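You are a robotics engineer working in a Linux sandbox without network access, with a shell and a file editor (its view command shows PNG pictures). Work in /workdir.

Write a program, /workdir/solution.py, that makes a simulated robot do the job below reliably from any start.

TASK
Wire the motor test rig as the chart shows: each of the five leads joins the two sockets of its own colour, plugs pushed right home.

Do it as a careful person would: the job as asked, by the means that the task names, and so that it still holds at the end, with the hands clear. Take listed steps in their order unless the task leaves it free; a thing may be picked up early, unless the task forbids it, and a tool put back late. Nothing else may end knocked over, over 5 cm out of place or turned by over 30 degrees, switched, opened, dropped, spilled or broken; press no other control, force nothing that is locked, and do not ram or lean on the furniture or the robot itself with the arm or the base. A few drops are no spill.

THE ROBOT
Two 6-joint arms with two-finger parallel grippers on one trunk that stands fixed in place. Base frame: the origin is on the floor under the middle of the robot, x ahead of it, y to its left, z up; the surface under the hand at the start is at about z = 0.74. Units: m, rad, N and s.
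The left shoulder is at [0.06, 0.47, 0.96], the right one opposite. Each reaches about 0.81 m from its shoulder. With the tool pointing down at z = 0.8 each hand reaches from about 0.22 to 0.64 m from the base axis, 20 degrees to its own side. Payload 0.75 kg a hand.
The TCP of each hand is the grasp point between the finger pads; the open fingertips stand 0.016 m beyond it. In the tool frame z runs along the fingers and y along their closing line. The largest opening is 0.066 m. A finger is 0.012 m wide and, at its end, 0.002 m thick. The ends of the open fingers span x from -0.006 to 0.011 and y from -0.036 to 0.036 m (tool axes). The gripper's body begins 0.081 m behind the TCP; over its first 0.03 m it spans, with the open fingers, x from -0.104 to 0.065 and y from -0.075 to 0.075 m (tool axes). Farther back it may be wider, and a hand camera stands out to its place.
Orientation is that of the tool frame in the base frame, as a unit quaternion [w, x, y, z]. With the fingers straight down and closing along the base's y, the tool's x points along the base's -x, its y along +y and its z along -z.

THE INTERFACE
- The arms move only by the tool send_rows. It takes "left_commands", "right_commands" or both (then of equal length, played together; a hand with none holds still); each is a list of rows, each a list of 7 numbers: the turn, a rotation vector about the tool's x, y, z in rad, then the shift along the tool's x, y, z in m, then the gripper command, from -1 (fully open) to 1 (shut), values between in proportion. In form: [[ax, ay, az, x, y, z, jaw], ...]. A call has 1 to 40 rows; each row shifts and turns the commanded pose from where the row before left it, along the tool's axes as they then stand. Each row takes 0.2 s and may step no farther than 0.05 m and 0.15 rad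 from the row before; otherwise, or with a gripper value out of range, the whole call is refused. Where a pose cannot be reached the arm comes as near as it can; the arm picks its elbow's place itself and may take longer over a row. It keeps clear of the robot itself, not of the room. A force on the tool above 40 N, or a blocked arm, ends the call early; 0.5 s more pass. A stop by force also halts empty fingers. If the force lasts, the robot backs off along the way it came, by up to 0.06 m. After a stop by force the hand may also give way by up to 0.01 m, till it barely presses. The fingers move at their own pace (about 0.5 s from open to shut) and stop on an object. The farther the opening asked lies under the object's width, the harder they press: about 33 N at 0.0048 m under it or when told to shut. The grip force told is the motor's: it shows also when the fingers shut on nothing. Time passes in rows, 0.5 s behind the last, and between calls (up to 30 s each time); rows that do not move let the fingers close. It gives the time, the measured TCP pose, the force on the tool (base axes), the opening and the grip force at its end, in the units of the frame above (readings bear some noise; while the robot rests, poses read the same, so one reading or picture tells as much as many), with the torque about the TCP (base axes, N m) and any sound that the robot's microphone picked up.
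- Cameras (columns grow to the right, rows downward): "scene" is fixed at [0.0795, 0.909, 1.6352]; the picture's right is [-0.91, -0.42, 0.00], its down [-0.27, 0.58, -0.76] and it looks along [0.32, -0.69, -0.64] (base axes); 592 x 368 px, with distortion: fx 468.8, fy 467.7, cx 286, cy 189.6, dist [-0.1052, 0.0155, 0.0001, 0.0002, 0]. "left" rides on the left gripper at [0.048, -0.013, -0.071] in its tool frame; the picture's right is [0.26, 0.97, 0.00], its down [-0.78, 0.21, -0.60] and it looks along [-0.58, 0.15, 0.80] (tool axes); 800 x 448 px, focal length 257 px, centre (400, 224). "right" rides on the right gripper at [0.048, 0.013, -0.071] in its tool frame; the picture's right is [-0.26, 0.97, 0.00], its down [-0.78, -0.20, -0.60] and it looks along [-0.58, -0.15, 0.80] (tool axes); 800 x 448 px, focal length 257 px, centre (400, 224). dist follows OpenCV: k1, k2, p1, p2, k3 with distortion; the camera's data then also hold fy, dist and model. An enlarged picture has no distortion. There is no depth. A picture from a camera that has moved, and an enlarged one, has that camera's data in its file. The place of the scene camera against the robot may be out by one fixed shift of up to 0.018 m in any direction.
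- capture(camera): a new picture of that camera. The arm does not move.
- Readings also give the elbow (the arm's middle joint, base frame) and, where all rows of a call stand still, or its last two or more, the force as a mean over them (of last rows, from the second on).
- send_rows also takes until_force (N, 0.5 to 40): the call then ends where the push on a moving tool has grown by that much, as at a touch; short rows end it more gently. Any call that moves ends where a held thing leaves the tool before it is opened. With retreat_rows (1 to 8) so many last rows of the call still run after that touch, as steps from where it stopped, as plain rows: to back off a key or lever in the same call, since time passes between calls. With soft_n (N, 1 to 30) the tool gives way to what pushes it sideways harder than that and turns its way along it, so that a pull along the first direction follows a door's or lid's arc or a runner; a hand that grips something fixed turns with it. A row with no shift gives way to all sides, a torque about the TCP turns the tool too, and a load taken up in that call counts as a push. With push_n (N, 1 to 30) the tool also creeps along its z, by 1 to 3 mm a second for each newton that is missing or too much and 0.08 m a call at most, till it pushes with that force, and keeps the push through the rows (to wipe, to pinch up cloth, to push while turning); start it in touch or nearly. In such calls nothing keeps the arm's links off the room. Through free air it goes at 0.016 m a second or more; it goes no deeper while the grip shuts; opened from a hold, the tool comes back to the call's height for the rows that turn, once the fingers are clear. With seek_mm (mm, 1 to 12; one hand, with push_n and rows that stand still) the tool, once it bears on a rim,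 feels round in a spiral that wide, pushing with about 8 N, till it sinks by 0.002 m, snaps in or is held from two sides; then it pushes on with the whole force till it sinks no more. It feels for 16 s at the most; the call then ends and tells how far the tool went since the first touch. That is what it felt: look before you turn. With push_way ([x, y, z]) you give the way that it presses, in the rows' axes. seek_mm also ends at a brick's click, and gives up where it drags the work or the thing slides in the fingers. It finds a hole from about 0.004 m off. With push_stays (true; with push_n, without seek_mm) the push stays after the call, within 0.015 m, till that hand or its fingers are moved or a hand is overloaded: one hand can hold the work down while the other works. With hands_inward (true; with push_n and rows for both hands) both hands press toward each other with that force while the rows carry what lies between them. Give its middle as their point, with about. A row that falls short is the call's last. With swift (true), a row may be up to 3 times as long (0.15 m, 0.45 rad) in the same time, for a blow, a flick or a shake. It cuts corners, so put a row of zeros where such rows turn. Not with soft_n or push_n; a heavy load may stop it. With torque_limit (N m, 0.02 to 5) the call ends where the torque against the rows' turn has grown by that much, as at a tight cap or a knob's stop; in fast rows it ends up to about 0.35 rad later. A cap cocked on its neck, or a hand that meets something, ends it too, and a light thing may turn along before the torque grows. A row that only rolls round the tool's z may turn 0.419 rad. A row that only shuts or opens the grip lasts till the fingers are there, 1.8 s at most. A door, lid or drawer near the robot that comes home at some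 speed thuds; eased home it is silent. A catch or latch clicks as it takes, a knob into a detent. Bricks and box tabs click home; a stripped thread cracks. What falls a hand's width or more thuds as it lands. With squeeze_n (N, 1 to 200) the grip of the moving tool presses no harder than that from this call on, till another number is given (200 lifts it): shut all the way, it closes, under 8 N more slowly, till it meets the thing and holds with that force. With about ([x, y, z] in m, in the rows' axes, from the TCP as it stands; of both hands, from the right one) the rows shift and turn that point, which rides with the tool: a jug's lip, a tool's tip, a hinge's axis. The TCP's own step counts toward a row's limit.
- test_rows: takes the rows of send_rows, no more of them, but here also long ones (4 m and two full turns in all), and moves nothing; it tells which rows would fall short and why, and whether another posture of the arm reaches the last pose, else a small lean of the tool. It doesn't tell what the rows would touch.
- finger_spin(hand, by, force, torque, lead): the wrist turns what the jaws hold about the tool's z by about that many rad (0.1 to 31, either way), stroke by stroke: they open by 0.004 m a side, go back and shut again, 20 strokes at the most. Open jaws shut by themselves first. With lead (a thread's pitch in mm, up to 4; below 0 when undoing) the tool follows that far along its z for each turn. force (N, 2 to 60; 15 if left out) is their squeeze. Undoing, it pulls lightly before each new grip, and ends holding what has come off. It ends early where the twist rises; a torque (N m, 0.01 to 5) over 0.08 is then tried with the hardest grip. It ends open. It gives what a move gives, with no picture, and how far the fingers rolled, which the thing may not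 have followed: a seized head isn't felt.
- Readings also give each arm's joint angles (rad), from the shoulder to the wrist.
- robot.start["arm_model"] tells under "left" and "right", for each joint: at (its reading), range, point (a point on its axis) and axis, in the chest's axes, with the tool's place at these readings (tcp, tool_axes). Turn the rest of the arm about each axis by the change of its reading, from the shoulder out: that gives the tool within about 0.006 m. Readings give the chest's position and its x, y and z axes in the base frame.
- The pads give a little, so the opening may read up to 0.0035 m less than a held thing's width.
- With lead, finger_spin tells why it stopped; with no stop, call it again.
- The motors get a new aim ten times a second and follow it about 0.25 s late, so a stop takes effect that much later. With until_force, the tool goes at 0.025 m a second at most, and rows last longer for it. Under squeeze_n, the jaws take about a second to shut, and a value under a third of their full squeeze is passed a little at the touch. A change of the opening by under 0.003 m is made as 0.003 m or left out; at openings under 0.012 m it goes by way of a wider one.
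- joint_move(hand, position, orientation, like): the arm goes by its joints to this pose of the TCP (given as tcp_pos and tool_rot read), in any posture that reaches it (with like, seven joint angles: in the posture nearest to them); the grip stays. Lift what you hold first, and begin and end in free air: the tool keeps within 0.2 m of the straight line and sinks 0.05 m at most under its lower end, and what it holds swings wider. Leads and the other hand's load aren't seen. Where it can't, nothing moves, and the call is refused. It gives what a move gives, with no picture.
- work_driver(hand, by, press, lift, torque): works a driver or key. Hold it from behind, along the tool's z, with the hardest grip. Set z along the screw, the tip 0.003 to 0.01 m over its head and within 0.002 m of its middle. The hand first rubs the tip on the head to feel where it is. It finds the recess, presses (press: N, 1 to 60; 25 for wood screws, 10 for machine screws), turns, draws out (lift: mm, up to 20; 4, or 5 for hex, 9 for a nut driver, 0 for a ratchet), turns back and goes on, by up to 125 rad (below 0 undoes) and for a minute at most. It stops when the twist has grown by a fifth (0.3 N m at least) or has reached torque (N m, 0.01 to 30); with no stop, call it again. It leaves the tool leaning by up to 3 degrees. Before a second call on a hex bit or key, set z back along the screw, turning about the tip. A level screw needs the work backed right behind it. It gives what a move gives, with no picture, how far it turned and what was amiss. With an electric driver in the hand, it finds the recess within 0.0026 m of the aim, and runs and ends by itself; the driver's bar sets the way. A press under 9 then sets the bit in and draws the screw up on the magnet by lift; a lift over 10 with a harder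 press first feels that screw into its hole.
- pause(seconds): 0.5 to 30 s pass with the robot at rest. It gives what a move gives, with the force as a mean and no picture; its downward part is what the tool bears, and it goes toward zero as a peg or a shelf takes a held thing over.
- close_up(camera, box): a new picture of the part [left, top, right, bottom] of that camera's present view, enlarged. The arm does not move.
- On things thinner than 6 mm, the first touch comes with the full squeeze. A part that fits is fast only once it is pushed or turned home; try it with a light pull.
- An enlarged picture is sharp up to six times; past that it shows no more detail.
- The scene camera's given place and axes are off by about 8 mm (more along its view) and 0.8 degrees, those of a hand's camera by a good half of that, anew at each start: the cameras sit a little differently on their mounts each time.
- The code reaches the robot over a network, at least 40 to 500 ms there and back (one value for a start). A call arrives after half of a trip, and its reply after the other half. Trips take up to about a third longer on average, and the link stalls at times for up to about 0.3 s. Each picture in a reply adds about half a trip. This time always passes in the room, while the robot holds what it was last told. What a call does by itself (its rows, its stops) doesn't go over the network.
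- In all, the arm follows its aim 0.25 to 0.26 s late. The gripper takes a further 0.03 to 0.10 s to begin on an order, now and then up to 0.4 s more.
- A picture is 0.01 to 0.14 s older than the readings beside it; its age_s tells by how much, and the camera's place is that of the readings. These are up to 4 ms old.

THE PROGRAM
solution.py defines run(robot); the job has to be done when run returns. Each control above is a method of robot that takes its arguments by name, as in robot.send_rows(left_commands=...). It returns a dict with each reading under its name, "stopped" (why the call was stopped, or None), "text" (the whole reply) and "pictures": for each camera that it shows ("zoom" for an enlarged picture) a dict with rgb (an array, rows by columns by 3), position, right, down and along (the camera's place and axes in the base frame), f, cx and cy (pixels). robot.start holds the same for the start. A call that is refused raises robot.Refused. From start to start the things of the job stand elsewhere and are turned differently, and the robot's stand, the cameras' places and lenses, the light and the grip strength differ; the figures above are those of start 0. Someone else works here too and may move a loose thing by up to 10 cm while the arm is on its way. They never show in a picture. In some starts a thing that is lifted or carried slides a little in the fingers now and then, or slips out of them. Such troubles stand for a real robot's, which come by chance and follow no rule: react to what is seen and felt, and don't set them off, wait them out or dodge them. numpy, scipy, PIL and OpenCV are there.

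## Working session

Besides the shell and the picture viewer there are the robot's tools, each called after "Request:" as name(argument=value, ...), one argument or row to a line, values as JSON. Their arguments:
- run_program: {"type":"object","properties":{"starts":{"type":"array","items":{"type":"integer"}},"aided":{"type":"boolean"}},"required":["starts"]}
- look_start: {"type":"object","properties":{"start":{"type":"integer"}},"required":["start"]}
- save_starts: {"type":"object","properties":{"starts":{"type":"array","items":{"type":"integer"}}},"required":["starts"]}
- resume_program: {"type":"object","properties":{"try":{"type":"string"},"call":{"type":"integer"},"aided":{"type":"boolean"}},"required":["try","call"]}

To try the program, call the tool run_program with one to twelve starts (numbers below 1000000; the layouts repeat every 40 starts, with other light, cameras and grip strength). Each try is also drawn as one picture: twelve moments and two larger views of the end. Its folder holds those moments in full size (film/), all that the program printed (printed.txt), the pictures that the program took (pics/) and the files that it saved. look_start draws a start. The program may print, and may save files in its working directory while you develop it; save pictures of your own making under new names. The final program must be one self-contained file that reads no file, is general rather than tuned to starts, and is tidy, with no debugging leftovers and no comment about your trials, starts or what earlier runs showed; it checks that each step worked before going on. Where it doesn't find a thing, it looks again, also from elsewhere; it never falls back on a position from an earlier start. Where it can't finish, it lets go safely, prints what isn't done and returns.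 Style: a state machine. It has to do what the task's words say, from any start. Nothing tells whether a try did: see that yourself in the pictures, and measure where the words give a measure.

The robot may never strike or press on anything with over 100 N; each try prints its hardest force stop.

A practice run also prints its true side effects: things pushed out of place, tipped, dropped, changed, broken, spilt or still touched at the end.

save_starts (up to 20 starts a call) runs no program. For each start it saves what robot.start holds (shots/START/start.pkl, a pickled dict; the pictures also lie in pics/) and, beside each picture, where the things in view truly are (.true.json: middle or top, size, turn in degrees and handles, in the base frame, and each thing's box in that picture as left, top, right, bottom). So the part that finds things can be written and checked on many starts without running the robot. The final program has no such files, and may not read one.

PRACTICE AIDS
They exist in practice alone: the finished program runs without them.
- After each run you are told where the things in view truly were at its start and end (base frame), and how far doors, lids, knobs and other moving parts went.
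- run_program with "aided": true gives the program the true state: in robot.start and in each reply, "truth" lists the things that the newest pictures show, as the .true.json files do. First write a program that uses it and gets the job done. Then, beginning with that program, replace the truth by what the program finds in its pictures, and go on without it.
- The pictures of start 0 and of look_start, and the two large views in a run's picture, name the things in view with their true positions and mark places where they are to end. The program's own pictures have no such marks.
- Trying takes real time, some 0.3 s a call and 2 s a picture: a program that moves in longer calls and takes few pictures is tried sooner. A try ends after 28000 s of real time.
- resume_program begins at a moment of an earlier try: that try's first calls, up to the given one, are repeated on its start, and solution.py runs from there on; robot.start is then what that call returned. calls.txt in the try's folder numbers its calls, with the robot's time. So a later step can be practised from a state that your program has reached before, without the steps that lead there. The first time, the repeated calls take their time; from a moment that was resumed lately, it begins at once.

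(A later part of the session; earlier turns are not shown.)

```bash
cd /workdir && cat src/80_job.py src/90_run.py
```

```text
# ---------------------------------------------------------------- the job

CARRY_HEIGHT = SOCKET_HEIGHT + 0.048
HOME, MOST_PRESSES, MOST_PULL = 0.0012, 4, 20
SIGHT_BIAS = np.array([0.0006, 0, -0.0005])
MISS_OFFSETS = np.array([[0, 0, 0], [0, 0, 0], [0, 0, 2], [0, 0, -2], [0, 2, 0], [0, -2, 0]]) / 1000
SPANS = {"blue": ("yellow", "green"), "red": ("black",)}
MOST_PICKS, MOST_TROUBLES, PATIENCE = 70, 25, 5
ROCKS = [np.outer([0.6, 1, 1, 0, -1, -1, -1, 0, 0.5, 0], way) for way in np.diag([0, 0.05, 0.05, 0, 6, 6])[[1, 2, 5, 4, 1]]]
STILL = np.zeros((1, 6))
SIDES = np.array([0, 60, -60]) * DEG


# A way to go on with a plug. It is `cramped` if the hand has hardly room or reach for it, `tangled` if other
# leads would catch on it. With `relay` it is laid down on the way.
Option = collections.namedtuple("Option", "cost cramped tangled plug k arm tilt relay")


class Job:
    """The state machine. Each state does one step, checks it, and gives the next state."""

    def __init__(self, robot):
        self.robot, self.station = robot, Station(robot)
        self.bench, self.planner = Bench(self.station), Planner(self.station)
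        self.colour = self.arm = self.plug = self.tilt = self.relay = self.k = None
        self.held = self.roll = self.socket = self.bias = None
        self.picks = self.troubles = self.misses = self.pushes = self.checks = 0
        self.failures = {colour: np.zeros((len(HANDS), len(TILTS))) for colour in COLOURS}
        self.efforts, self.looks, self.presses = (collections.Counter() for _ in range(3))
        self.last_seen, self.unsure, self.proud, self.pinched = {}, set(), set(), []

    def run(self):
        state = self.survey
        while state:
            try:
                trace(state.__name__.upper(), level=1)
                state = state()
            except (Trouble, self.robot.Refused) as trouble:
                print(f"{state.__name__}: {trouble}")
                self.troubles += 1
                state = self.recover if state != self.finish else None

    # ---- finding things

    def survey(self):
        for arm in self.station.arms.values():
            self.arm = arm
            if not self.station.survey(arm):
                raise Trouble("the rig isn't seen well")
        return self.scan

    def scan(self):
        for spot in self.bench.spots():
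            if any(map(self.bench.missing, COLOURS)):
                self.bench.look_at(spot)
        trace("scan", [(p.colour, mm(p.middle[:2]), round(p.merit, 2), p.crowding.min().round(2)) for p in self.bench.plugs])
        return self.choose

    def search(self):
        """Look for a plug, first where one was last seen, and each time from another side."""
        trace("search", self.colour)
        near = self.last_seen.get(self.colour, self.station.rig[:3, 3])
        for spot in sorted(self.bench.spots(), key=lambda spot: np.linalg.norm(spot - near)):
            self.bench.look_at(spot, SIDES[self.efforts[self.colour] // 2 % len(SIDES)])
            if not self.bench.missing(self.colour):
                return self.choose
        self.efforts[self.colour] += 1
        self.plug = None
        return self.fetch

    # ---- choosing

    def choose(self):
        if self.picks > MOST_PICKS or self.troubles > MOST_TROUBLES:
            return self.finish
        if self.unsure:
            return self.check
        if self.bench.layers is None:
            self.bench.overlook()
        options = sorted(map(self.option, self.bench.plugs), key=lambda option: option.cost)
        best = options[0] if options and options[0].cost < NEVER / 2 else None
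        hopeful = [colour for colour in COLOURS if self.efforts[colour] < PATIENCE * (1 if best else 2)]
        for self.colour in filter(self.bench.missing, hopeful):
            return self.search
        for option in options:
            hindrance = best and (option.tangled and option.plug.colour == best.plug.colour
                                  or option is not best and blocks(best.k, self.on_rig(option.plug)))
            if option.plug.colour in hopeful and (option.cramped or hindrance):
                return self.adopt(option, self.fetch)
        if best:
            return self.adopt(best, self.take)
        self.checks += 1
        self.unsure = set(self.station.seated if self.checks == 1 else ())
        return self.check if self.unsure else self.finish

    def adopt(self, option, state):
        """Go on with an option, unless its plug has to be looked at again first."""
        *_, self.plug, self.k, self.arm, self.tilt, self.relay = option
        self.colour = self.plug.colour
        self.last_seen[self.colour] = self.plug.middle
        if self.plug.fresh:
            return state
        self.bench.look_at(self.plug.middle)
        self.bench.forget(self.plug)
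        return self.choose

    def on_rig(self, plug):
        return apply(inverse(self.station.rig), plug.middle)

    def target(self, plug):
        """The socket for a plug: of a lead's two, the left one goes to the left."""
        mates = [other.middle[1] for other in self.bench.loose(plug.colour) if other is not plug]
        leftmost = plug.middle[1] > mates[0] if mates else plug.frame[1, 0] > 0
        return self.station.open_sockets(plug.colour)[0 if leftmost else -1]

    def option(self, plug):
        """The best way to go on with a plug."""
        planner, k, failures = self.planner, self.target(plug), self.failures[plug.colour]
        picks, seats = planner.pick_costs(plug.frame), planner.seat_costs(k)
        relay = (picks + failures).min() + seats.min() + 5 < (picks + failures + seats).min()
        cost, arm, tilt = planner.hold(picks + failures + (seats.min() + 5 if relay else seats))
        tangled = planner.trapped(plug.middle, k) or plug.buried or failures.min() > 2
        tangled = tangled or any(self.links(plug.colour, upper) for upper in self.bench.over(plug.colour))
        cost += 5 * tangled + 10 * plug.crowding.min() + self.turn_cost(plug, k)
        return Option(cost, picks.min() > 7, tangled, plug, k, arm, tilt, relay)

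    def links(self, lower, upper):
        """Whether a loose lead has to be drawn out from under another before it is begun."""
        return foreign(lower, upper) and len(self.station.open_sockets(upper)) < len(self.station.open_sockets(lower)) == 2

    def turn_cost(self, plug, k):
        """What it costs to seat this plug before the others. A lead that is begun is finished. Else those near
        the rig go first, inner before outer ones, upper before lower ones, and such as shut no other plug in."""
        open_sockets, depth = self.station.open_sockets, -self.on_rig(plug)[0]
        if len(open_sockets(plug.colour)) == 1:
            return -20
        cost = 4 * depth - 70 * max(0, 0.09 - depth) + 7 * any(map(open_sockets, SPANS.get(plug.colour, ())))
        cost += 3 * sum(bool(open_sockets(upper)) for upper in self.bench.over(plug.colour))
        for other in self.bench.plugs:
            if other is not plug:
                cost += 3 * blocks(k, self.on_rig(other)) + 2 * traps(plug.colour, self.on_rig(other), self.target(other))
        return cost

    def mates(self, colour, plug):
        """The other plug of a lead, where it is known: a list of one (frame, socket) or none."""
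        loose = [(other.frame, self.target(other)) for other in self.bench.loose(colour) if other is not plug]
        return (loose + [(self.station.socket(k), k) for k in self.station.seated if SOCKETS[k][0] == colour])[:1]

    def fail(self):
        """Make the hold that has just failed, and the like of it, dearer for this lead."""
        costs = self.failures[self.colour]
        costs += 0.7
        costs[HANDS.index(self.arm.hand)] += 0.5 + 1.5 * (TILTS == self.tilt)

    # ---- drawing a plug out by its cord

    def plan_fetch(self):
        """Follow the cord from the chosen plug or, if that isn't found, from its mate: (arm, pinch, goal) or None."""
        station, bench, colour = self.station, self.bench, self.colour
        views = [bench.look_at(self.plug.middle)] if self.plug else []
        self.plug = self.plug and bench.near(self.plug, 0.025)
        mates = self.mates(colour, self.plug)
        if not self.plug and (not mates or not bench.missing(colour)):
            return None
        cord, seen, views = bench.cord(colour, self.plug.frame if self.plug else mates[0][0], views)
        if not self.plug:
            cord, seen = cord[::-1], seen[::-1]
            self.k = next(k for k in station.open_sockets(colour) if k != mates[0][1])
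        lengths = CORD_LENGTHS
        ends = [(self.plug.middle if self.plug else cord[0], lengths, self.k)]
        ends += [(middle_of(mate), lengths[::-1], k) for mate, k in mates]
        hooks = [np.linalg.norm((cord - point)[:, :2], axis=1) for view in views
                 for lower, upper, point in crossings(view, station.table) if lower == colour and self.links(lower, upper)]
        snags = [apart.argmin() for apart in hooks if apart.min() < 0.02] or [0]
        trace("  snags", snags, level=1)
        usable = (ndimage.minimum_filter1d(seen, 3, mode="constant") > 0.5) & (cord[:, 2] < station.table + 0.012)
        usable &= (np.arange(len(cord)) % 2 == self.efforts[colour] % 2) & (np.minimum(lengths, lengths[::-1]) > 0.035)
        usable &= cord[:, 0] > station.rig[0, 3] - BENCH_DEPTH + 0.012
        costs = np.where(usable, 8 * lengths + 25 * clutter(views, colour, cord, 0.016), NEVER)
        costs += sum(3 * (np.linalg.norm(cord - point, axis=1) < 0.025) for point in self.pinched)
        return self.planner.fetch(cord, costs, ends, snags, views)

    def fetch(self):
        """Pinch the cord of a plug that can't be taken where it lies, and draw it into the open."""
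        station, above = self.station, self.planner.above
        self.efforts[self.colour] += 1
        self.failures[self.colour] *= 0.4
        trace("fetch", self.colour, self.plug and mm(self.plug.middle[:2]))
        plan = self.plan_fetch()
        if plan is None:
            return self.choose
        arm, pinch, goal = plan
        self.arm, arm.opening = arm, NARROW
        self.picks += 1
        self.pinched.append(apply(pinch, HEEL))
        station.travel(arm, above(pinch, HOVER))
        for height in (0.035, 0.022, 0.013, 0.006, 0.0005, -0.003):
            station.track(arm, above(pinch, height))
        station.grip(arm, 0)
        trace("  pinch", arm.hand, mm(pinch[:2, 3]), "heading", round(heading_of(pinch @ frame(rot(Y * np.pi))) / DEG), "tilt",
              round(np.arccos(-pinch[2, 2]) / DEG), "off", mm((arm.pose - pinch)[:3, 3]), "w", arm.width, "to", mm(goal[:2, 3]))
        if arm.width < 0.0115:
            corner = shifted(pinch, (goal - pinch)[0, 3] * X)
            station.move(arm, above(pinch, 0.035), shifted(corner, 0.045 * Z), shifted(goal, 0.045 * Z),
                         step=0.015, until_force=MOST_PULL)
            station.move(arm, shifted(goal, 0.012 * Z), step=0.015)
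            trace("  drawn w", arm.width)
            self.bench.plugs = [plug for plug in self.bench.plugs if plug.colour != self.colour]
            self.last_seen[self.colour] = (pinch[:3, 3] + goal[:3, 3]) / 2
        return self.let_go

    # ---- taking a plug

    def holding(self):
        return self.arm.opening == 0 and self.arm.width > 0.006

    def find_again(self):
        """Look closely at the chosen plug. False if it no longer lies there."""
        old = self.plug
        self.bench.disturb()
        self.bench.read(self.station.look(self.arm, old.middle, 0.04), old.middle, 0.05, 0.2)
        self.bench.forget(old)
        self.plug = self.bench.near(old, 0.012)
        return self.plug and gap(self.plug.frame, old.frame)[1] < 0.25

    def take(self):
        station, arm = self.station, self.arm
        self.picks += 1
        roll = self.planner.pick(arm, self.plug.frame, self.tilt)[1]
        trace("take", self.colour, mm(self.plug.middle[:2]), round(heading_of(self.plug.frame) / DEG), "->", self.k,
              arm.hand, round(self.tilt / DEG), round(roll / DEG), "relay" * int(self.relay), self.plug.crowding.round(2))

        def over(height, back=BACKS[0]):
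            return self.planner.above(self.bench.flat(self.plug.frame) @ grip_on(self.tilt, roll, back), height)

        arm.opening = NARROW
        station.travel(arm, over(HOVER))
        station.track(arm, over(0.035), rest=2)
        if not self.find_again():
            trace("gone")
            self.fail()
            return self.choose
        if self.plug.buried and self.efforts[self.colour] < PATIENCE:
            trace("buried")
            return self.fetch
        order = np.roll(np.arange(len(BACKS)), int(self.failures[self.colour].min() / 0.69))
        back = BACKS[np.argmin(self.plug.crowding + 0.02 * order)]
        for height in (0.022, 0.013, 0.006):
            station.track(arm, over(height, back))
        station.track(arm, over(-0.002, back), learn=0)
        station.grip(arm, 0)
        self.held = inverse(grip_on(self.tilt, 0, back))
        off = (inverse(arm.pose @ self.held) @ self.bench.flat(self.plug.frame))[:3, 3]
        self.held = self.held @ frame(p=np.clip(off * [1, 0, 1], -0.004, 0.004))
        trace("  grip", round(back * 1000), self.plug.crowding.round(2), "off", mm(off), "w", arm.width)
        if not 0.008 < arm.width < 0.0115:
            self.fail()
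            return self.let_go
        self.bench.forget(self.plug)
        self.misses, self.pushes, self.bias = 0, 0, SIGHT_BIAS
        return self.lift

    def let_go(self):
        """Open the fingers a little and draw the hand up."""
        self.station.grip(self.arm, NARROW + 0.003)
        self.station.move(self.arm, shifted(self.arm.pose, 0.012 * Z), self.planner.above(self.arm.pose, 0.07))
        self.bench.disturb()
        return self.choose

    def lift(self):
        station, arm = self.station, self.arm
        self.bench.disturb()
        above = raised(arm.pose, station.table + CARRY_HEIGHT)
        away = min(0, station.rig[0, 3] - 0.085 - above[0, 3])
        toward = np.clip(station.socket(self.k)[1, 3] - above[1, 3], away, -away)
        station.move(arm, self.planner.above(arm.pose, 0.055), shifted(above, [away, toward, 0]), step=0.02)
        if not self.holding():
            raise Trouble("the plug slipped out")
        return self.lay_down if self.relay else self.carry

    def lowered(self, pose):
        """This pose, so low that the fingers or the held plug nearly touch the bench."""
        points = np.vstack([apply(self.held, np.vstack(PARTS))] + finger_solids(NARROW))
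        return shifted(pose, (self.station.table + 0.003 - apply(pose, points)[:, 2].min()) * Z)

    def lower(self):
        goal = self.lowered(self.arm.pose)
        self.station.move(self.arm, shifted(goal, 0.025 * Z), step=0.02)
        for height in (0.012, 0.004, 0):
            self.station.track(self.arm, shifted(goal, height * Z))

    def lay_down(self):
        """Put the plug where it can be taken well, by this hand or the other."""
        station, arm = self.station, self.arm
        place = self.planner.resting_place(arm, self.k, [plug.frame for plug in self.bench.plugs])
        if place is not None:
            trace("lay", mm(middle_of(place)[:2]), round(heading_of(place) / DEG))
            height = station.table + CARRY_HEIGHT
            station.move(arm, raised(arm.pose, height), raised(place @ grip_on(TILTS[0], 0), height), step=0.02)
        self.lower()
        self.bench.note(Lying(self.colour, arm.pose @ self.held))
        return self.let_go

    # ---- plugging it in

    def aim(self, depth, aside=0 * X, turn=0 * X):
        """The tool's pose with the pin's tip so deep in the socket."""
        plug = frame(rot(X * self.roll), (depth - PIN_LENGTH) * X + aside - self.bias)
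        return self.socket @ frame(rot(turn)) @ plug @ inverse(self.held)

    def tip(self):
        return apply(inverse(self.socket) @ self.arm.pose @ self.held, PIN_LENGTH * X) + self.bias

    def bear(self, depth, aside, force, sways=STILL):
        """Push along the socket. Each of the `sways` turns the plug about the mouth and adds a force."""
        R, mouth = self.socket[:3, :3], self.socket[:3, 3]
        self.station.steer(self.arm, [self.arm.leading(self.aim(depth, aside, sway[:3]), R @ (force * X + sway[3:]), mouth)
                                      for sway in sways], 1)

    def carry(self):
        station, arm = self.station, self.arm
        cost, self.roll = self.planner.seat(arm, self.k, self.held)
        if cost > 15 or self.misses >= len(MISS_OFFSETS):
            self.fail()
            return self.lay_down
        self.socket = station.socket(self.k)
        start = self.aim(-0.05)
        if gap(arm.pose, start)[0] > 0.035:
            height = station.table + CARRY_HEIGHT
            station.move(arm, raised(arm.pose, height), raised(start, height), step=0.02)
        station.move(arm, start, self.aim(-0.033), step=0.015)
        return self.line_up

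    def line_up(self):
        """Short of the socket, see where it is and how the plug sits in the fingers."""
        station, arm, before = self.station, self.arm, self.held
        station.track(arm, self.aim(-0.025))
        station.track(arm, self.aim(-0.019), rest=3)
        if not self.holding():
            raise Trouble("the plug slipped out")
        self.socket = station.sight_rig(arm) @ frame(p=SOCKET_POINTS[self.k])
        view = station.look(arm, apply(arm.pose @ before, -0.01 * X), 0.032)
        held, share = held_plug(view, self.colour, arm.pose, before)
        if share > 0.45:
            self.held = held
        trace("  line", tell_held(before, self.held), round(share, 2), "roll", round(self.roll / DEG), "tip", mm(self.tip()))
        if share <= 0.45 and self.failures[self.colour].min() < 2:
            self.misses += 2
            return self.back_off
        if np.linalg.norm(self.tip() + 0.019 * X) > 0.008 or gap(before, self.held)[1] > 0.12:
            return self.back_off
        return self.enter

    def back_off(self):
        self.misses += 1
        self.station.move(self.arm, self.arm.pose @ frame(p=-0.03 * self.held[:3, 0]), step=0.01)
        return self.carry

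    def enter(self):
        """Lead the pin into the hole with a light push."""
        station, arm, aside = self.station, self.arm, MISS_OFFSETS[self.misses]
        for depth in (-0.012, -0.007, -0.004, -0.003, -0.0025):
            station.track(arm, self.aim(depth, aside))
            if depth > -0.005 and np.linalg.norm((self.tip() - aside)[1:]) < 0.001:
                break
        for depth, force in ((0, 0), (0.002, 1), (0.003, 4), (0.004, 7), (0.004, 9)):
            self.bear(depth, aside, force)
            trace("   tip", mm(self.tip()), level=1)
            if self.tip()[0] > 0.003:
                trace("  in", mm(self.tip()))
                return self.push
        trace("  MISS", mm(self.tip()))
        ray = unit(self.tip() - apply(inverse(self.socket), (arm.pose @ arm.camera)[:3, 3]))
        self.bias = self.bias - np.clip(self.tip()[0], -0.003, 0.003) * ray / max(ray[0], 0.5)
        self.bear(0, aside, 0)
        return self.back_off

    def push(self):
        """Push straight on, harder and harder, till the plug snaps home; where it binds, rock it."""
        station, arm = self.station, self.arm
        aside, station.heard, most = self.tip() * [0, 1, 1], "", 0
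        self.pushes += 1
        try:
            for force, sways in [(force, STILL) for force in (7, 11, 14, 17, 20)] + [(20, rock) for rock in ROCKS]:
                most = min(force, most + (32 - np.linalg.norm(arm.force)) / 2) if force > 11 else force
                self.bear(self.tip()[0] + 0.001, aside, most, sways)
                trace("   bear", len(sways), mm(self.tip()), round(np.linalg.norm(arm.force)), level=1)
                if "snap" in station.heard or self.tip()[0] > PIN_LENGTH + 0.006:
                    break
            if "snap" in station.heard:
                self.bear(self.tip()[0] + 0.001, aside, most)
            self.bear(self.tip()[0], aside, 0)
        except Trouble as trouble:
            print(f"push: {trouble}")
        trace("  push", station.heard or "NO SNAP", mm(self.tip()))
        if "snap" in station.heard or not self.holding() or self.tip()[0] > 0.014:
            return self.release
        if self.tip()[0] < 0.007 and self.k not in station.seated:
            return self.back_off
        return self.regrip if self.pushes < 3 else self.release

    def regrip(self):
        """Let a half-way plug straighten itself in its socket, and take it again."""
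        self.station.grip(self.arm, NARROW)
        self.station.track(self.arm, self.aim(self.tip()[0] - 0.001), learn=0)
        self.station.grip(self.arm, 0)
        return self.push if self.holding() else self.release

    def release(self):
        station, arm = self.station, self.arm
        station.seated += [self.k] * (self.k not in station.seated)
        self.unsure, self.checks = self.unsure | {self.k}, 0
        station.grip(arm, NARROW + 0.003)
        station.move(arm, arm.pose @ frame(p=-0.06 * Z), step=0.015, rest=3)
        return self.judge(arm, self.k)

    def judge(self, arm, k):
        """See whether a socket has its plug right home, and give the state that follows from it."""
        station, colour = self.station, SOCKETS[k][0]
        out, clear = station.inspect(arm, k)
        self.looks[k] += 1
        if not clear and self.looks[k] < len(SIDES):
            return self.check
        self.unsure.discard(k)
        self.proud.discard(k)
        self.colour, self.looks[k] = colour, 0
        if out is None:
            station.seated.remove(k)
            self.failures[colour] += 0.7
            self.last_seen[colour] = station.socket(k)[:3, 3]
        elif out > HOME:
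            self.proud.add(k)
            if self.presses[k] < MOST_PRESSES:
                self.k, self.plug = k, Lying(colour, station.socket(k) @ frame(p=-out * X))
                return self.take_in_socket
        else:
            self.failures[colour] *= 0
            self.efforts[colour] = 0
        return self.choose

    def take_in_socket(self):
        """Grip a plug that sticks in its socket short of home."""
        station = self.station
        self.picks, self.pushes = self.picks + 1, 0
        self.presses[self.k] += 1
        self.unsure.add(self.k)
        trace("press", self.k)
        _, arm, self.tilt = self.planner.hold(self.planner.seat_costs(self.k) + self.failures[self.colour])
        self.arm, self.held = arm, inverse(grip_on(self.tilt, 0, BACKS[1]))
        self.fail()
        self.roll, self.socket, self.bias = self.planner.seat(arm, self.k, self.held)[1], station.socket(self.k), 0 * X
        depth = apply(inverse(self.socket) @ self.plug.frame, PIN_LENGTH * X)[0]
        arm.opening = NARROW + 0.003
        station.travel(arm, self.aim(depth - 0.025, 0.04 * Z))
        for step in (0.6, 0.35, 0.15, 0):
            station.track(arm, self.aim(depth - 0.025 * step, 0.04 * step * Z))
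        station.grip(arm, 0)
        return self.push if self.holding() else self.release

    def check(self):
        """Look at the sockets that aren't known to be right."""
        k = max(sorted(self.unsure), key=self.looks.__getitem__)
        self.arm = self.station.view_from_above(apply(self.station.socket(k), -0.02 * X), 0.16, SIDES[self.looks[k]])
        return self.judge(self.arm, k)

    # ---- when things go wrong, and the end

    def recover(self):
        """Let go of the plug where it does no harm, and bring the arms back to their parking places."""
        station, arm = self.station, self.arm
        if self.troubles > MOST_TROUBLES + 3:
            return self.finish
        self.bench.disturb()
        if self.colour:
            self.fail()
        if arm.opening == 0:
            self.last_seen[self.colour] = arm.pose[:3, 3]
            try:
                if self.holding() and arm.pose[0, 3] < station.rig[0, 3] - 0.04:
                    self.lower()
            finally:
                station.grip(arm, NARROW + 0.003)
        for arm in station.arms.values():
            if gap(arm.pose, park_pose(arm))[0] > 0.05:
                station.move(arm, raised(arm.pose, TRAVEL_HEIGHT), step=0.02)
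                station.reset(arm)
        return self.choose if self.picks else self.survey

    def finish(self):
        for k, (colour, label, _) in enumerate(SOCKETS):
            if k not in self.station.seated:
                print(f"not done: socket {k + 1} from the left ({colour}, {label}) has no plug")
            elif k in self.proud | self.unsure:
                print(f"not done: the plug in socket {k + 1} from the left ({colour}, {label}) isn't seen to be right home")
        for arm in self.station.arms.values():
            arm.opening = max(arm.opening, NARROW)
            self.station.park(arm)
        trace("END", sorted(self.station.seated), "picks", self.picks, "troubles", self.troubles)


def run(robot):
    Job(robot).run()
```

```bash
cd /workdir && cat src/60_plan.py src/70_bench.py
```

```text
# ---------------------------------------------------------------- choosing how to take a plug

NARROW = 0.018
HEEL = np.array([0.009, 0, 0.015])
BACKS = (0.019, 0.023, 0.016, 0.027)
HOVER = 0.05
RUN_UP = 0.06
FREE_FRONT = BODY_FRONT + 0.085
TILTS = np.array([22, 27, 17, 32, 12]) * DEG
ROLLS = np.array([0, 8, -8, 16, -16, 24, -24, 32, -32]) * DEG
NEVER = 1e3
HAND_POINTS = skeleton(finger_solids(NARROW) + PALM, 0.016)
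HAND_MARGINS = 0.001 + 0.06 * np.linalg.norm(HAND_POINTS - PAD, axis=1)


def rolled(roll):
    return frame(rot(X * roll))


def grip_on(tilt, roll, back=BACKS[0]):
    """The tool's frame in a lying plug's: the fingertips reach down to the bench, `back` behind the shoulder."""
    R = tool_axes(0, tilt)
    depth = (PLUG_RADIUS - (PLUG_RADIUS + 0.002) * abs(np.sin(roll))) / np.cos(roll)
    return rolled(roll) @ frame(R, np.array([-back, 0, -depth]) - R @ HEEL)


def pinch_on(point, heading, tilt):
    """The tool's frame with the fingertips down on the bench, at either side of a point of a cord."""
    R = tool_axes(heading, tilt)
    return frame(R, point - CORD_RADIUS * Z - R @ HEEL)


class Planner:
    """Rates the ways to hold a plug by the arm's reach and by the hand's room beside the rig."""

    def __init__(self, station):
        self.station = station

    def above(self, pose, height):
        """A pose raised by a height; near the rig it also draws away from the panels."""
        near = pose[0, 3] > self.station.rig[0, 3] - 0.05
        return shifted(pose, [-0.5 * near * max(0, height - 0.012), 0, height])

    def room(self, tool, socket=None):
        """How much more room the hand has than it needs, against the rig and the plugs in it."""
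        solids = np.array(RIG_SOLIDS + [seated_solid(k) for k in self.station.seated if k != socket])
        points = apply(inverse(self.station.rig) @ tool, HAND_POINTS)
        near = points[:, 0] > -0.07
        outside = np.maximum(solids.min(1) * [1, 1, 0] - Z - points[near, None], points[near, None] - solids.max(1))
        distance = np.linalg.norm(np.maximum(outside, 0), axis=2) + np.minimum(outside.max(2), 0)
        above = (points[:, 2] + SOCKET_HEIGHT - HAND_MARGINS)[HAND_POINTS[:, 2] < -0.02]
        return min(np.min(distance.min(1) - HAND_MARGINS[near], initial=0.02), above.min())

    def strain(self, arm, tool, before, socket=None):
        """The cost of a pose that the hand comes to from `before`."""
        ease = min(arm.ease(tool), arm.ease(before))
        room = self.room(tool, socket) if ease > 0.08 else -1
        if room < -0.006:
            return NEVER
        return 8 * max(0, 0.4 - ease) + 150 * max(0, 0.003 - room) + 2000 * max(0, -room)

    def best_roll(self, rate, weight):
        best = (NEVER, 0.0)
        for roll in ROLLS:
            if weight * roll ** 2 < best[0]:
                best = min(best, (weight * roll ** 2 + rate(roll), roll))
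        return best

    def pick(self, arm, plug, tilt):
        """The cost and the roll for taking a lying plug. Where the wrist would have to turn it the long way
        round, the cord would wind about the fingers."""
        reach = np.arctan2(*(plug - arm.real.base)[1::-1, 3])
        winds = abs(reach + (heading_of(plug) - reach + np.pi) % (2 * np.pi) - np.pi) > 170 * DEG

        def rate(roll):
            tool = plug @ grip_on(tilt, roll)
            return 8 * winds + self.strain(arm, tool, self.above(tool, HOVER))
        return self.best_roll(rate, 15)

    def seat(self, arm, k, held):
        """The cost and the roll for putting a plug, held at `held` in the tool's frame, into socket `k`."""
        def rate(roll):
            tool = self.station.socket(k) @ rolled(roll) @ inverse(held)
            return self.strain(arm, tool, shifted(tool, [-RUN_UP, 0, 0.045]), k)
        return self.best_roll(rate, 4)

    def seat_costs(self, k):
        return np.array([[self.seat(arm, k, inverse(grip_on(tilt, 0)))[0] + 20 * (tilt - TILTS[0]) ** 2
                          for tilt in TILTS] for arm in self.station.arms.values()])

    def pick_costs(self, plug):
        return np.array([[self.pick(arm, plug, tilt)[0] for tilt in TILTS] for arm in self.station.arms.values()])

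    def hold(self, costs):
        """The cheapest of a table of costs: (cost, arm, tilt)."""
        hand, tilt = np.unravel_index(costs.argmin(), costs.shape)
        return costs.min(), self.station.arms[HANDS[hand]], TILTS[tilt]

    def trapped(self, points, k):
        """Whether a plug for socket `k` at these points would catch on a finished lead."""
        local = apply(inverse(self.station.rig), points)
        return sum(traps(colour, local, k) for colour in COLOURS if not self.station.open_sockets(colour)) > 0

    def awkward(self, points, k):
        """What it costs later if the plug for socket `k` lies at these points."""
        x, y, _ = apply(inverse(self.station.rig), points).T
        beyond = [x + 0.09, np.maximum(FREE_FRONT - points[..., 0], 0.05 - BENCH_DEPTH - x), abs(y + 0.015) - 0.33]
        return 100 * np.maximum(beyond, 0).sum(0) + 4 * self.trapped(points, k)

    def hauls(self, point, ends, views):
        """The places to which a point of a cord may be drawn, and their costs. `ends` are the lead's plugs,
        as (middle, length of cord up to it, socket)."""
        station, (x, y, _) = self.station, self.station.rig[:3, 3]
        goals = box(x - np.arange(0.06, BENCH_DEPTH, 0.03), y + np.arange(-0.37, 0.35, 0.03), point[2:])
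        corners = np.where([True, False, False], goals, point)
        ways = np.vstack([np.linspace(point + 0 * goals, corners, 6), np.linspace(corners, goals, 8)])
        costs = 4 * np.linalg.norm(goals - point, axis=1)
        for middle, length, k in ends:
            if k in station.seated:
                taut = np.linalg.norm(ways - middle, axis=2).max(0) - max(length - 0.06, np.linalg.norm(point - middle))
                costs += NEVER * (taut > 0.005)
            else:
                places = trailed(middle, ways, length)
                costs += self.awkward(places, k) + 4 * clutter(views, SOCKETS[k][0], places, 0.025)
                costs += 8 * np.maximum(unit(goals - places + 1e-6)[:, 0] - 0.6, 0) * (places != middle).any(1)
        return goals, costs

    def fetch(self, cord, costs, ends, snags, views):
        """How to draw a lead to a better place by its cord, whose points have these costs: (arm, pinch, goal).
        `ends` are its plugs, as (middle, length of cord from it to each point, socket). The ends have to be
        drawn past the points numbered in `snags`."""
        choices, best = [], (NEVER / 2, None)
        for i in np.nonzero(costs < NEVER)[0]:
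            goals, hauls = self.hauls(cord[i], [(middle, lengths[i], k) for middle, lengths, k in ends], views)
            for j in snags:
                length = (CORD_LENGTHS if j < i else CORD_LENGTHS[::-1])[i]
                hauls += 70 / len(snags) * np.maximum(length + 0.05 - np.linalg.norm(goals - cord[j], axis=1), 0)
            choices.append((costs[i] + hauls.min(), i, goals, costs[i] + hauls))
        for least, i, goals, totals in sorted(choices, key=lambda choice: choice[0]):
            along = np.arctan2(*(cord[i + 1] - cord[i - 1])[1::-1])
            for askew, tilt, back, arm in itertools.product(
                    (0, 25, -25, 50, -50), (15, 28, 40), (0, 180), self.station.arms.values()):
                cost = 0.0008 * (askew ** 2 + (tilt - 15) ** 2)
                if least + cost < best[0]:
                    pinch = pinch_on(cord[i], along + (askew + back) * DEG, tilt * DEG)
                    cost += self.strain(arm, pinch, self.above(pinch, HOVER))
                for j in np.argsort(totals)[:40]:
                    if totals[j] + cost >= best[0]:
                        break
                    goal = shifted(pinch, goals[j] - cord[i])
                    if arm.ease(goal) > 0.15 and self.room(goal) > 0.003:
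                        best = (totals[j] + cost, (arm, pinch, goal))
        trace("  fetch cost", round(best[0], 1), "least", round(min([c[0] for c in choices] + [NEVER]), 1), len(choices))
        return best[1]

    def resting_place(self, arm, k, others):
        """Where this arm can lay down its plug so that it can be taken on to socket `k`: the plug's frame."""
        seat_costs, best = self.seat_costs(k), (NEVER, None)
        mates = [self.station.socket(m)[:3, 3] for m in self.station.seated if SOCKETS[m][0] == SOCKETS[k][0]]
        for back, y, heading in itertools.product((0.1, 0.14, 0.18), np.arange(-0.36, 0.33, 0.04), (-45, 0, 45)):
            plug = self.station.rig @ plug_frame([-back, y, PLUG_RADIUS - SOCKET_HEIGHT], heading * DEG)
            tool, middle = plug @ grip_on(TILTS[0], 0), middle_of(plug)
            cost = 5 * np.linalg.norm(tool[:3, 3] - arm.pose[:3, 3]) + 0.5 * gap(tool, arm.pose)[1]
            cost += sum(100 * max(0, 0.06 - np.linalg.norm(middle_of(other) - middle)) for other in others)
            cost += sum(100 * max(0, np.linalg.norm(mate - 0.04 * X - middle) - CORD + 0.08) for mate in mates) + self.awkward(middle, k)
            if cost + seat_costs.min() < best[0]:
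                cost += self.strain(arm, tool, self.above(tool, HOVER))
            if cost + seat_costs.min() < best[0]:
                cost += (self.pick_costs(plug) + seat_costs).min()
                best = min(best, (cost, plug), key=lambda choice: choice[0])
        return best[1]


# ---------------------------------------------------------------- what lies on the bench

LOOK_DISTANCE, LOOK_SIZE = 0.22, 0.085
LANDMARKS = np.array([[0.016, 0, 0], [-0.015, 0.009, 0], [-0.015, -0.009, 0], [-0.045, 0, 0]])
FOOTPRINT = box(np.arange(-0.002, 0.0111, 0.001), (-0.012, -0.0105, -0.009, -0.0075, 0.0075, 0.009, 0.0105, 0.012), [-0.003])
PLUG_TOP = box(np.arange(-0.029, 0, 0.001), (-0.003, -0.0015, 0, 0.0015, 0.003), [0.002])


class Lying:
    """A plug on the bench. `crowding` tells, for each of BACKS, how much lies where the fingers would go;
    it is `buried` if another lead lies over it."""

    def __init__(self, colour, plug, merit=1.0, view=None):
        self.colour, self.frame, self.merit = colour, plug, merit
        self.middle, self.fresh = middle_of(plug), True
        self.crowding, self.buried = np.zeros(len(BACKS)), False
        if view:
            self.crowding = covered([view], colour, apply(plug, FOOTPRINT - np.outer(BACKS, X)[:, None])).mean(1)
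            self.buried = covered([view], colour, apply(plug, PLUG_TOP)).mean() > 0.06


class Bench:
    """The loose plugs, as last seen, and which lead lies over which."""

    def __init__(self, station):
        self.station, self.plugs, self.layers = station, [], None

    def loose(self, colour):
        return [plug for plug in self.plugs if plug.colour == colour]

    def missing(self, colour):
        return len(self.loose(colour)) < len(self.station.open_sockets(colour))

    def near(self, old, reach):
        """The freshly seen plug that is the same as an old one, or None."""
        plugs = [plug for plug in self.loose(old.colour) if plug.fresh and np.linalg.norm(plug.middle - old.middle) < reach]
        return plugs[0] if plugs else None

    def forget(self, plug):
        self.plugs = [other for other in self.plugs if other is not plug]

    def over(self, colour):
        return [upper for lower, upper in self.layers if lower == colour]

    def disturb(self):
        self.layers = None
        for plug in self.plugs:
            plug.fresh = False

    def read(self, view, point, reach, trust=0.08):
        """Take in what a picture shows within `reach` of a point, with some `trust` in the plugs known
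        to lie there. Gives it with the rig masked."""
        station = self.station
        view = view.without([apply(station.rig, solid) for solid in RIG_SOLIDS] + station.seated_solids(), 0.0)
        area = (point[0] - reach, point[0] + reach, point[1] - reach, point[1] + reach)
        shown = [plug for plug in self.plugs if view.shows(apply(plug.frame, LANDMARKS)).mean() > 0.5
                 and abs(plug.middle - point).max() < reach - 0.02]
        self.plugs = [plug for plug in self.plugs if plug not in shown or not view.shows(apply(plug.frame, LANDMARKS)).all()]
        for colour in filter(station.open_sockets, COLOURS):
            known = [fit_lying(view, colour, self.flat(plug.frame)) for plug in shown if plug.colour == colour]
            found = lying_plugs(view, colour, station.table + PLUG_RADIUS, area)
            for plug, merit in distinct(found + [(plug, merit + trust) for plug, merit in known]):
                trace("  saw", colour, mm(middle_of(plug)[:2]), round(heading_of(plug) / DEG), round(merit, 2), level=1)
                if merit > 0.68:
                    self.note(Lying(colour, plug, merit, view))
        return view

    def flat(self, plug):
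        """This plug's frame, level on the bench."""
        return plug_frame([*plug[:2, 3], self.station.table + PLUG_RADIUS], heading_of(plug))

    def note(self, new):
        same = [plug for plug in self.loose(new.colour) if np.linalg.norm(plug.middle - new.middle) < 0.02]
        if all(not plug.fresh or plug.merit < new.merit + 0.1 for plug in same):
            self.plugs = [plug for plug in self.plugs if plug not in same] + [new]
        ranked = sorted(self.loose(new.colour), key=lambda plug: -plug.merit - 0.15 * plug.fresh)
        self.plugs = [plug for plug in self.plugs if plug not in ranked[len(self.station.open_sockets(new.colour)):]]

    def look_at(self, point, turn=0.0, scale=1.0):
        arm = self.station.view_from_above(point, LOOK_DISTANCE * scale, turn)
        return self.read(self.station.look(arm, point, LOOK_SIZE * scale), point, 0.17 * scale)

    def overlook(self):
        """See how the leads cross in the middle, where the supply leads and the motor leads meet."""
        view = self.look_at(apply(self.station.rig, [-0.12, 0.02, -SOCKET_HEIGHT]), scale=1.6)
        self.layers = {(lower, upper) for lower, upper, _ in crossings(view, self.station.table)}
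        trace("layers", *sorted(upper[:3] + "/" + lower[:3] for lower, upper in self.layers))

    def cord(self, colour, plug, views):
        """Look along a plug's cord. Gives its points, how well each is seen, and the pictures."""
        views, point = list(views), apply(plug, -0.1 * X)
        for _ in range(4):
            views.append(self.look_at(np.r_[point[:2], self.station.table]))
            cord, seen = follow_cord(views, colour, plug, self.station.table)
            hidden = ndimage.minimum_filter1d(~np.any([view.shows(cord) for view in views], axis=0), 5)[8:-8]
            if not hidden.any():
                break
            point = cord[12 + hidden.argmax()]
        return cord, seen, views

    def spots(self):
        """Points from which the whole bench in front of the rig is seen, in an order that is short to go."""
        rows = self.station.rig[0, 3] - np.array([0.04, 0.14, 0.24])
        return [np.array([x, y, self.station.table]) for n, y in enumerate((-0.36, -0.18, 0, 0.18, 0.36))
                for x in rows[::(-1) ** n]]
```

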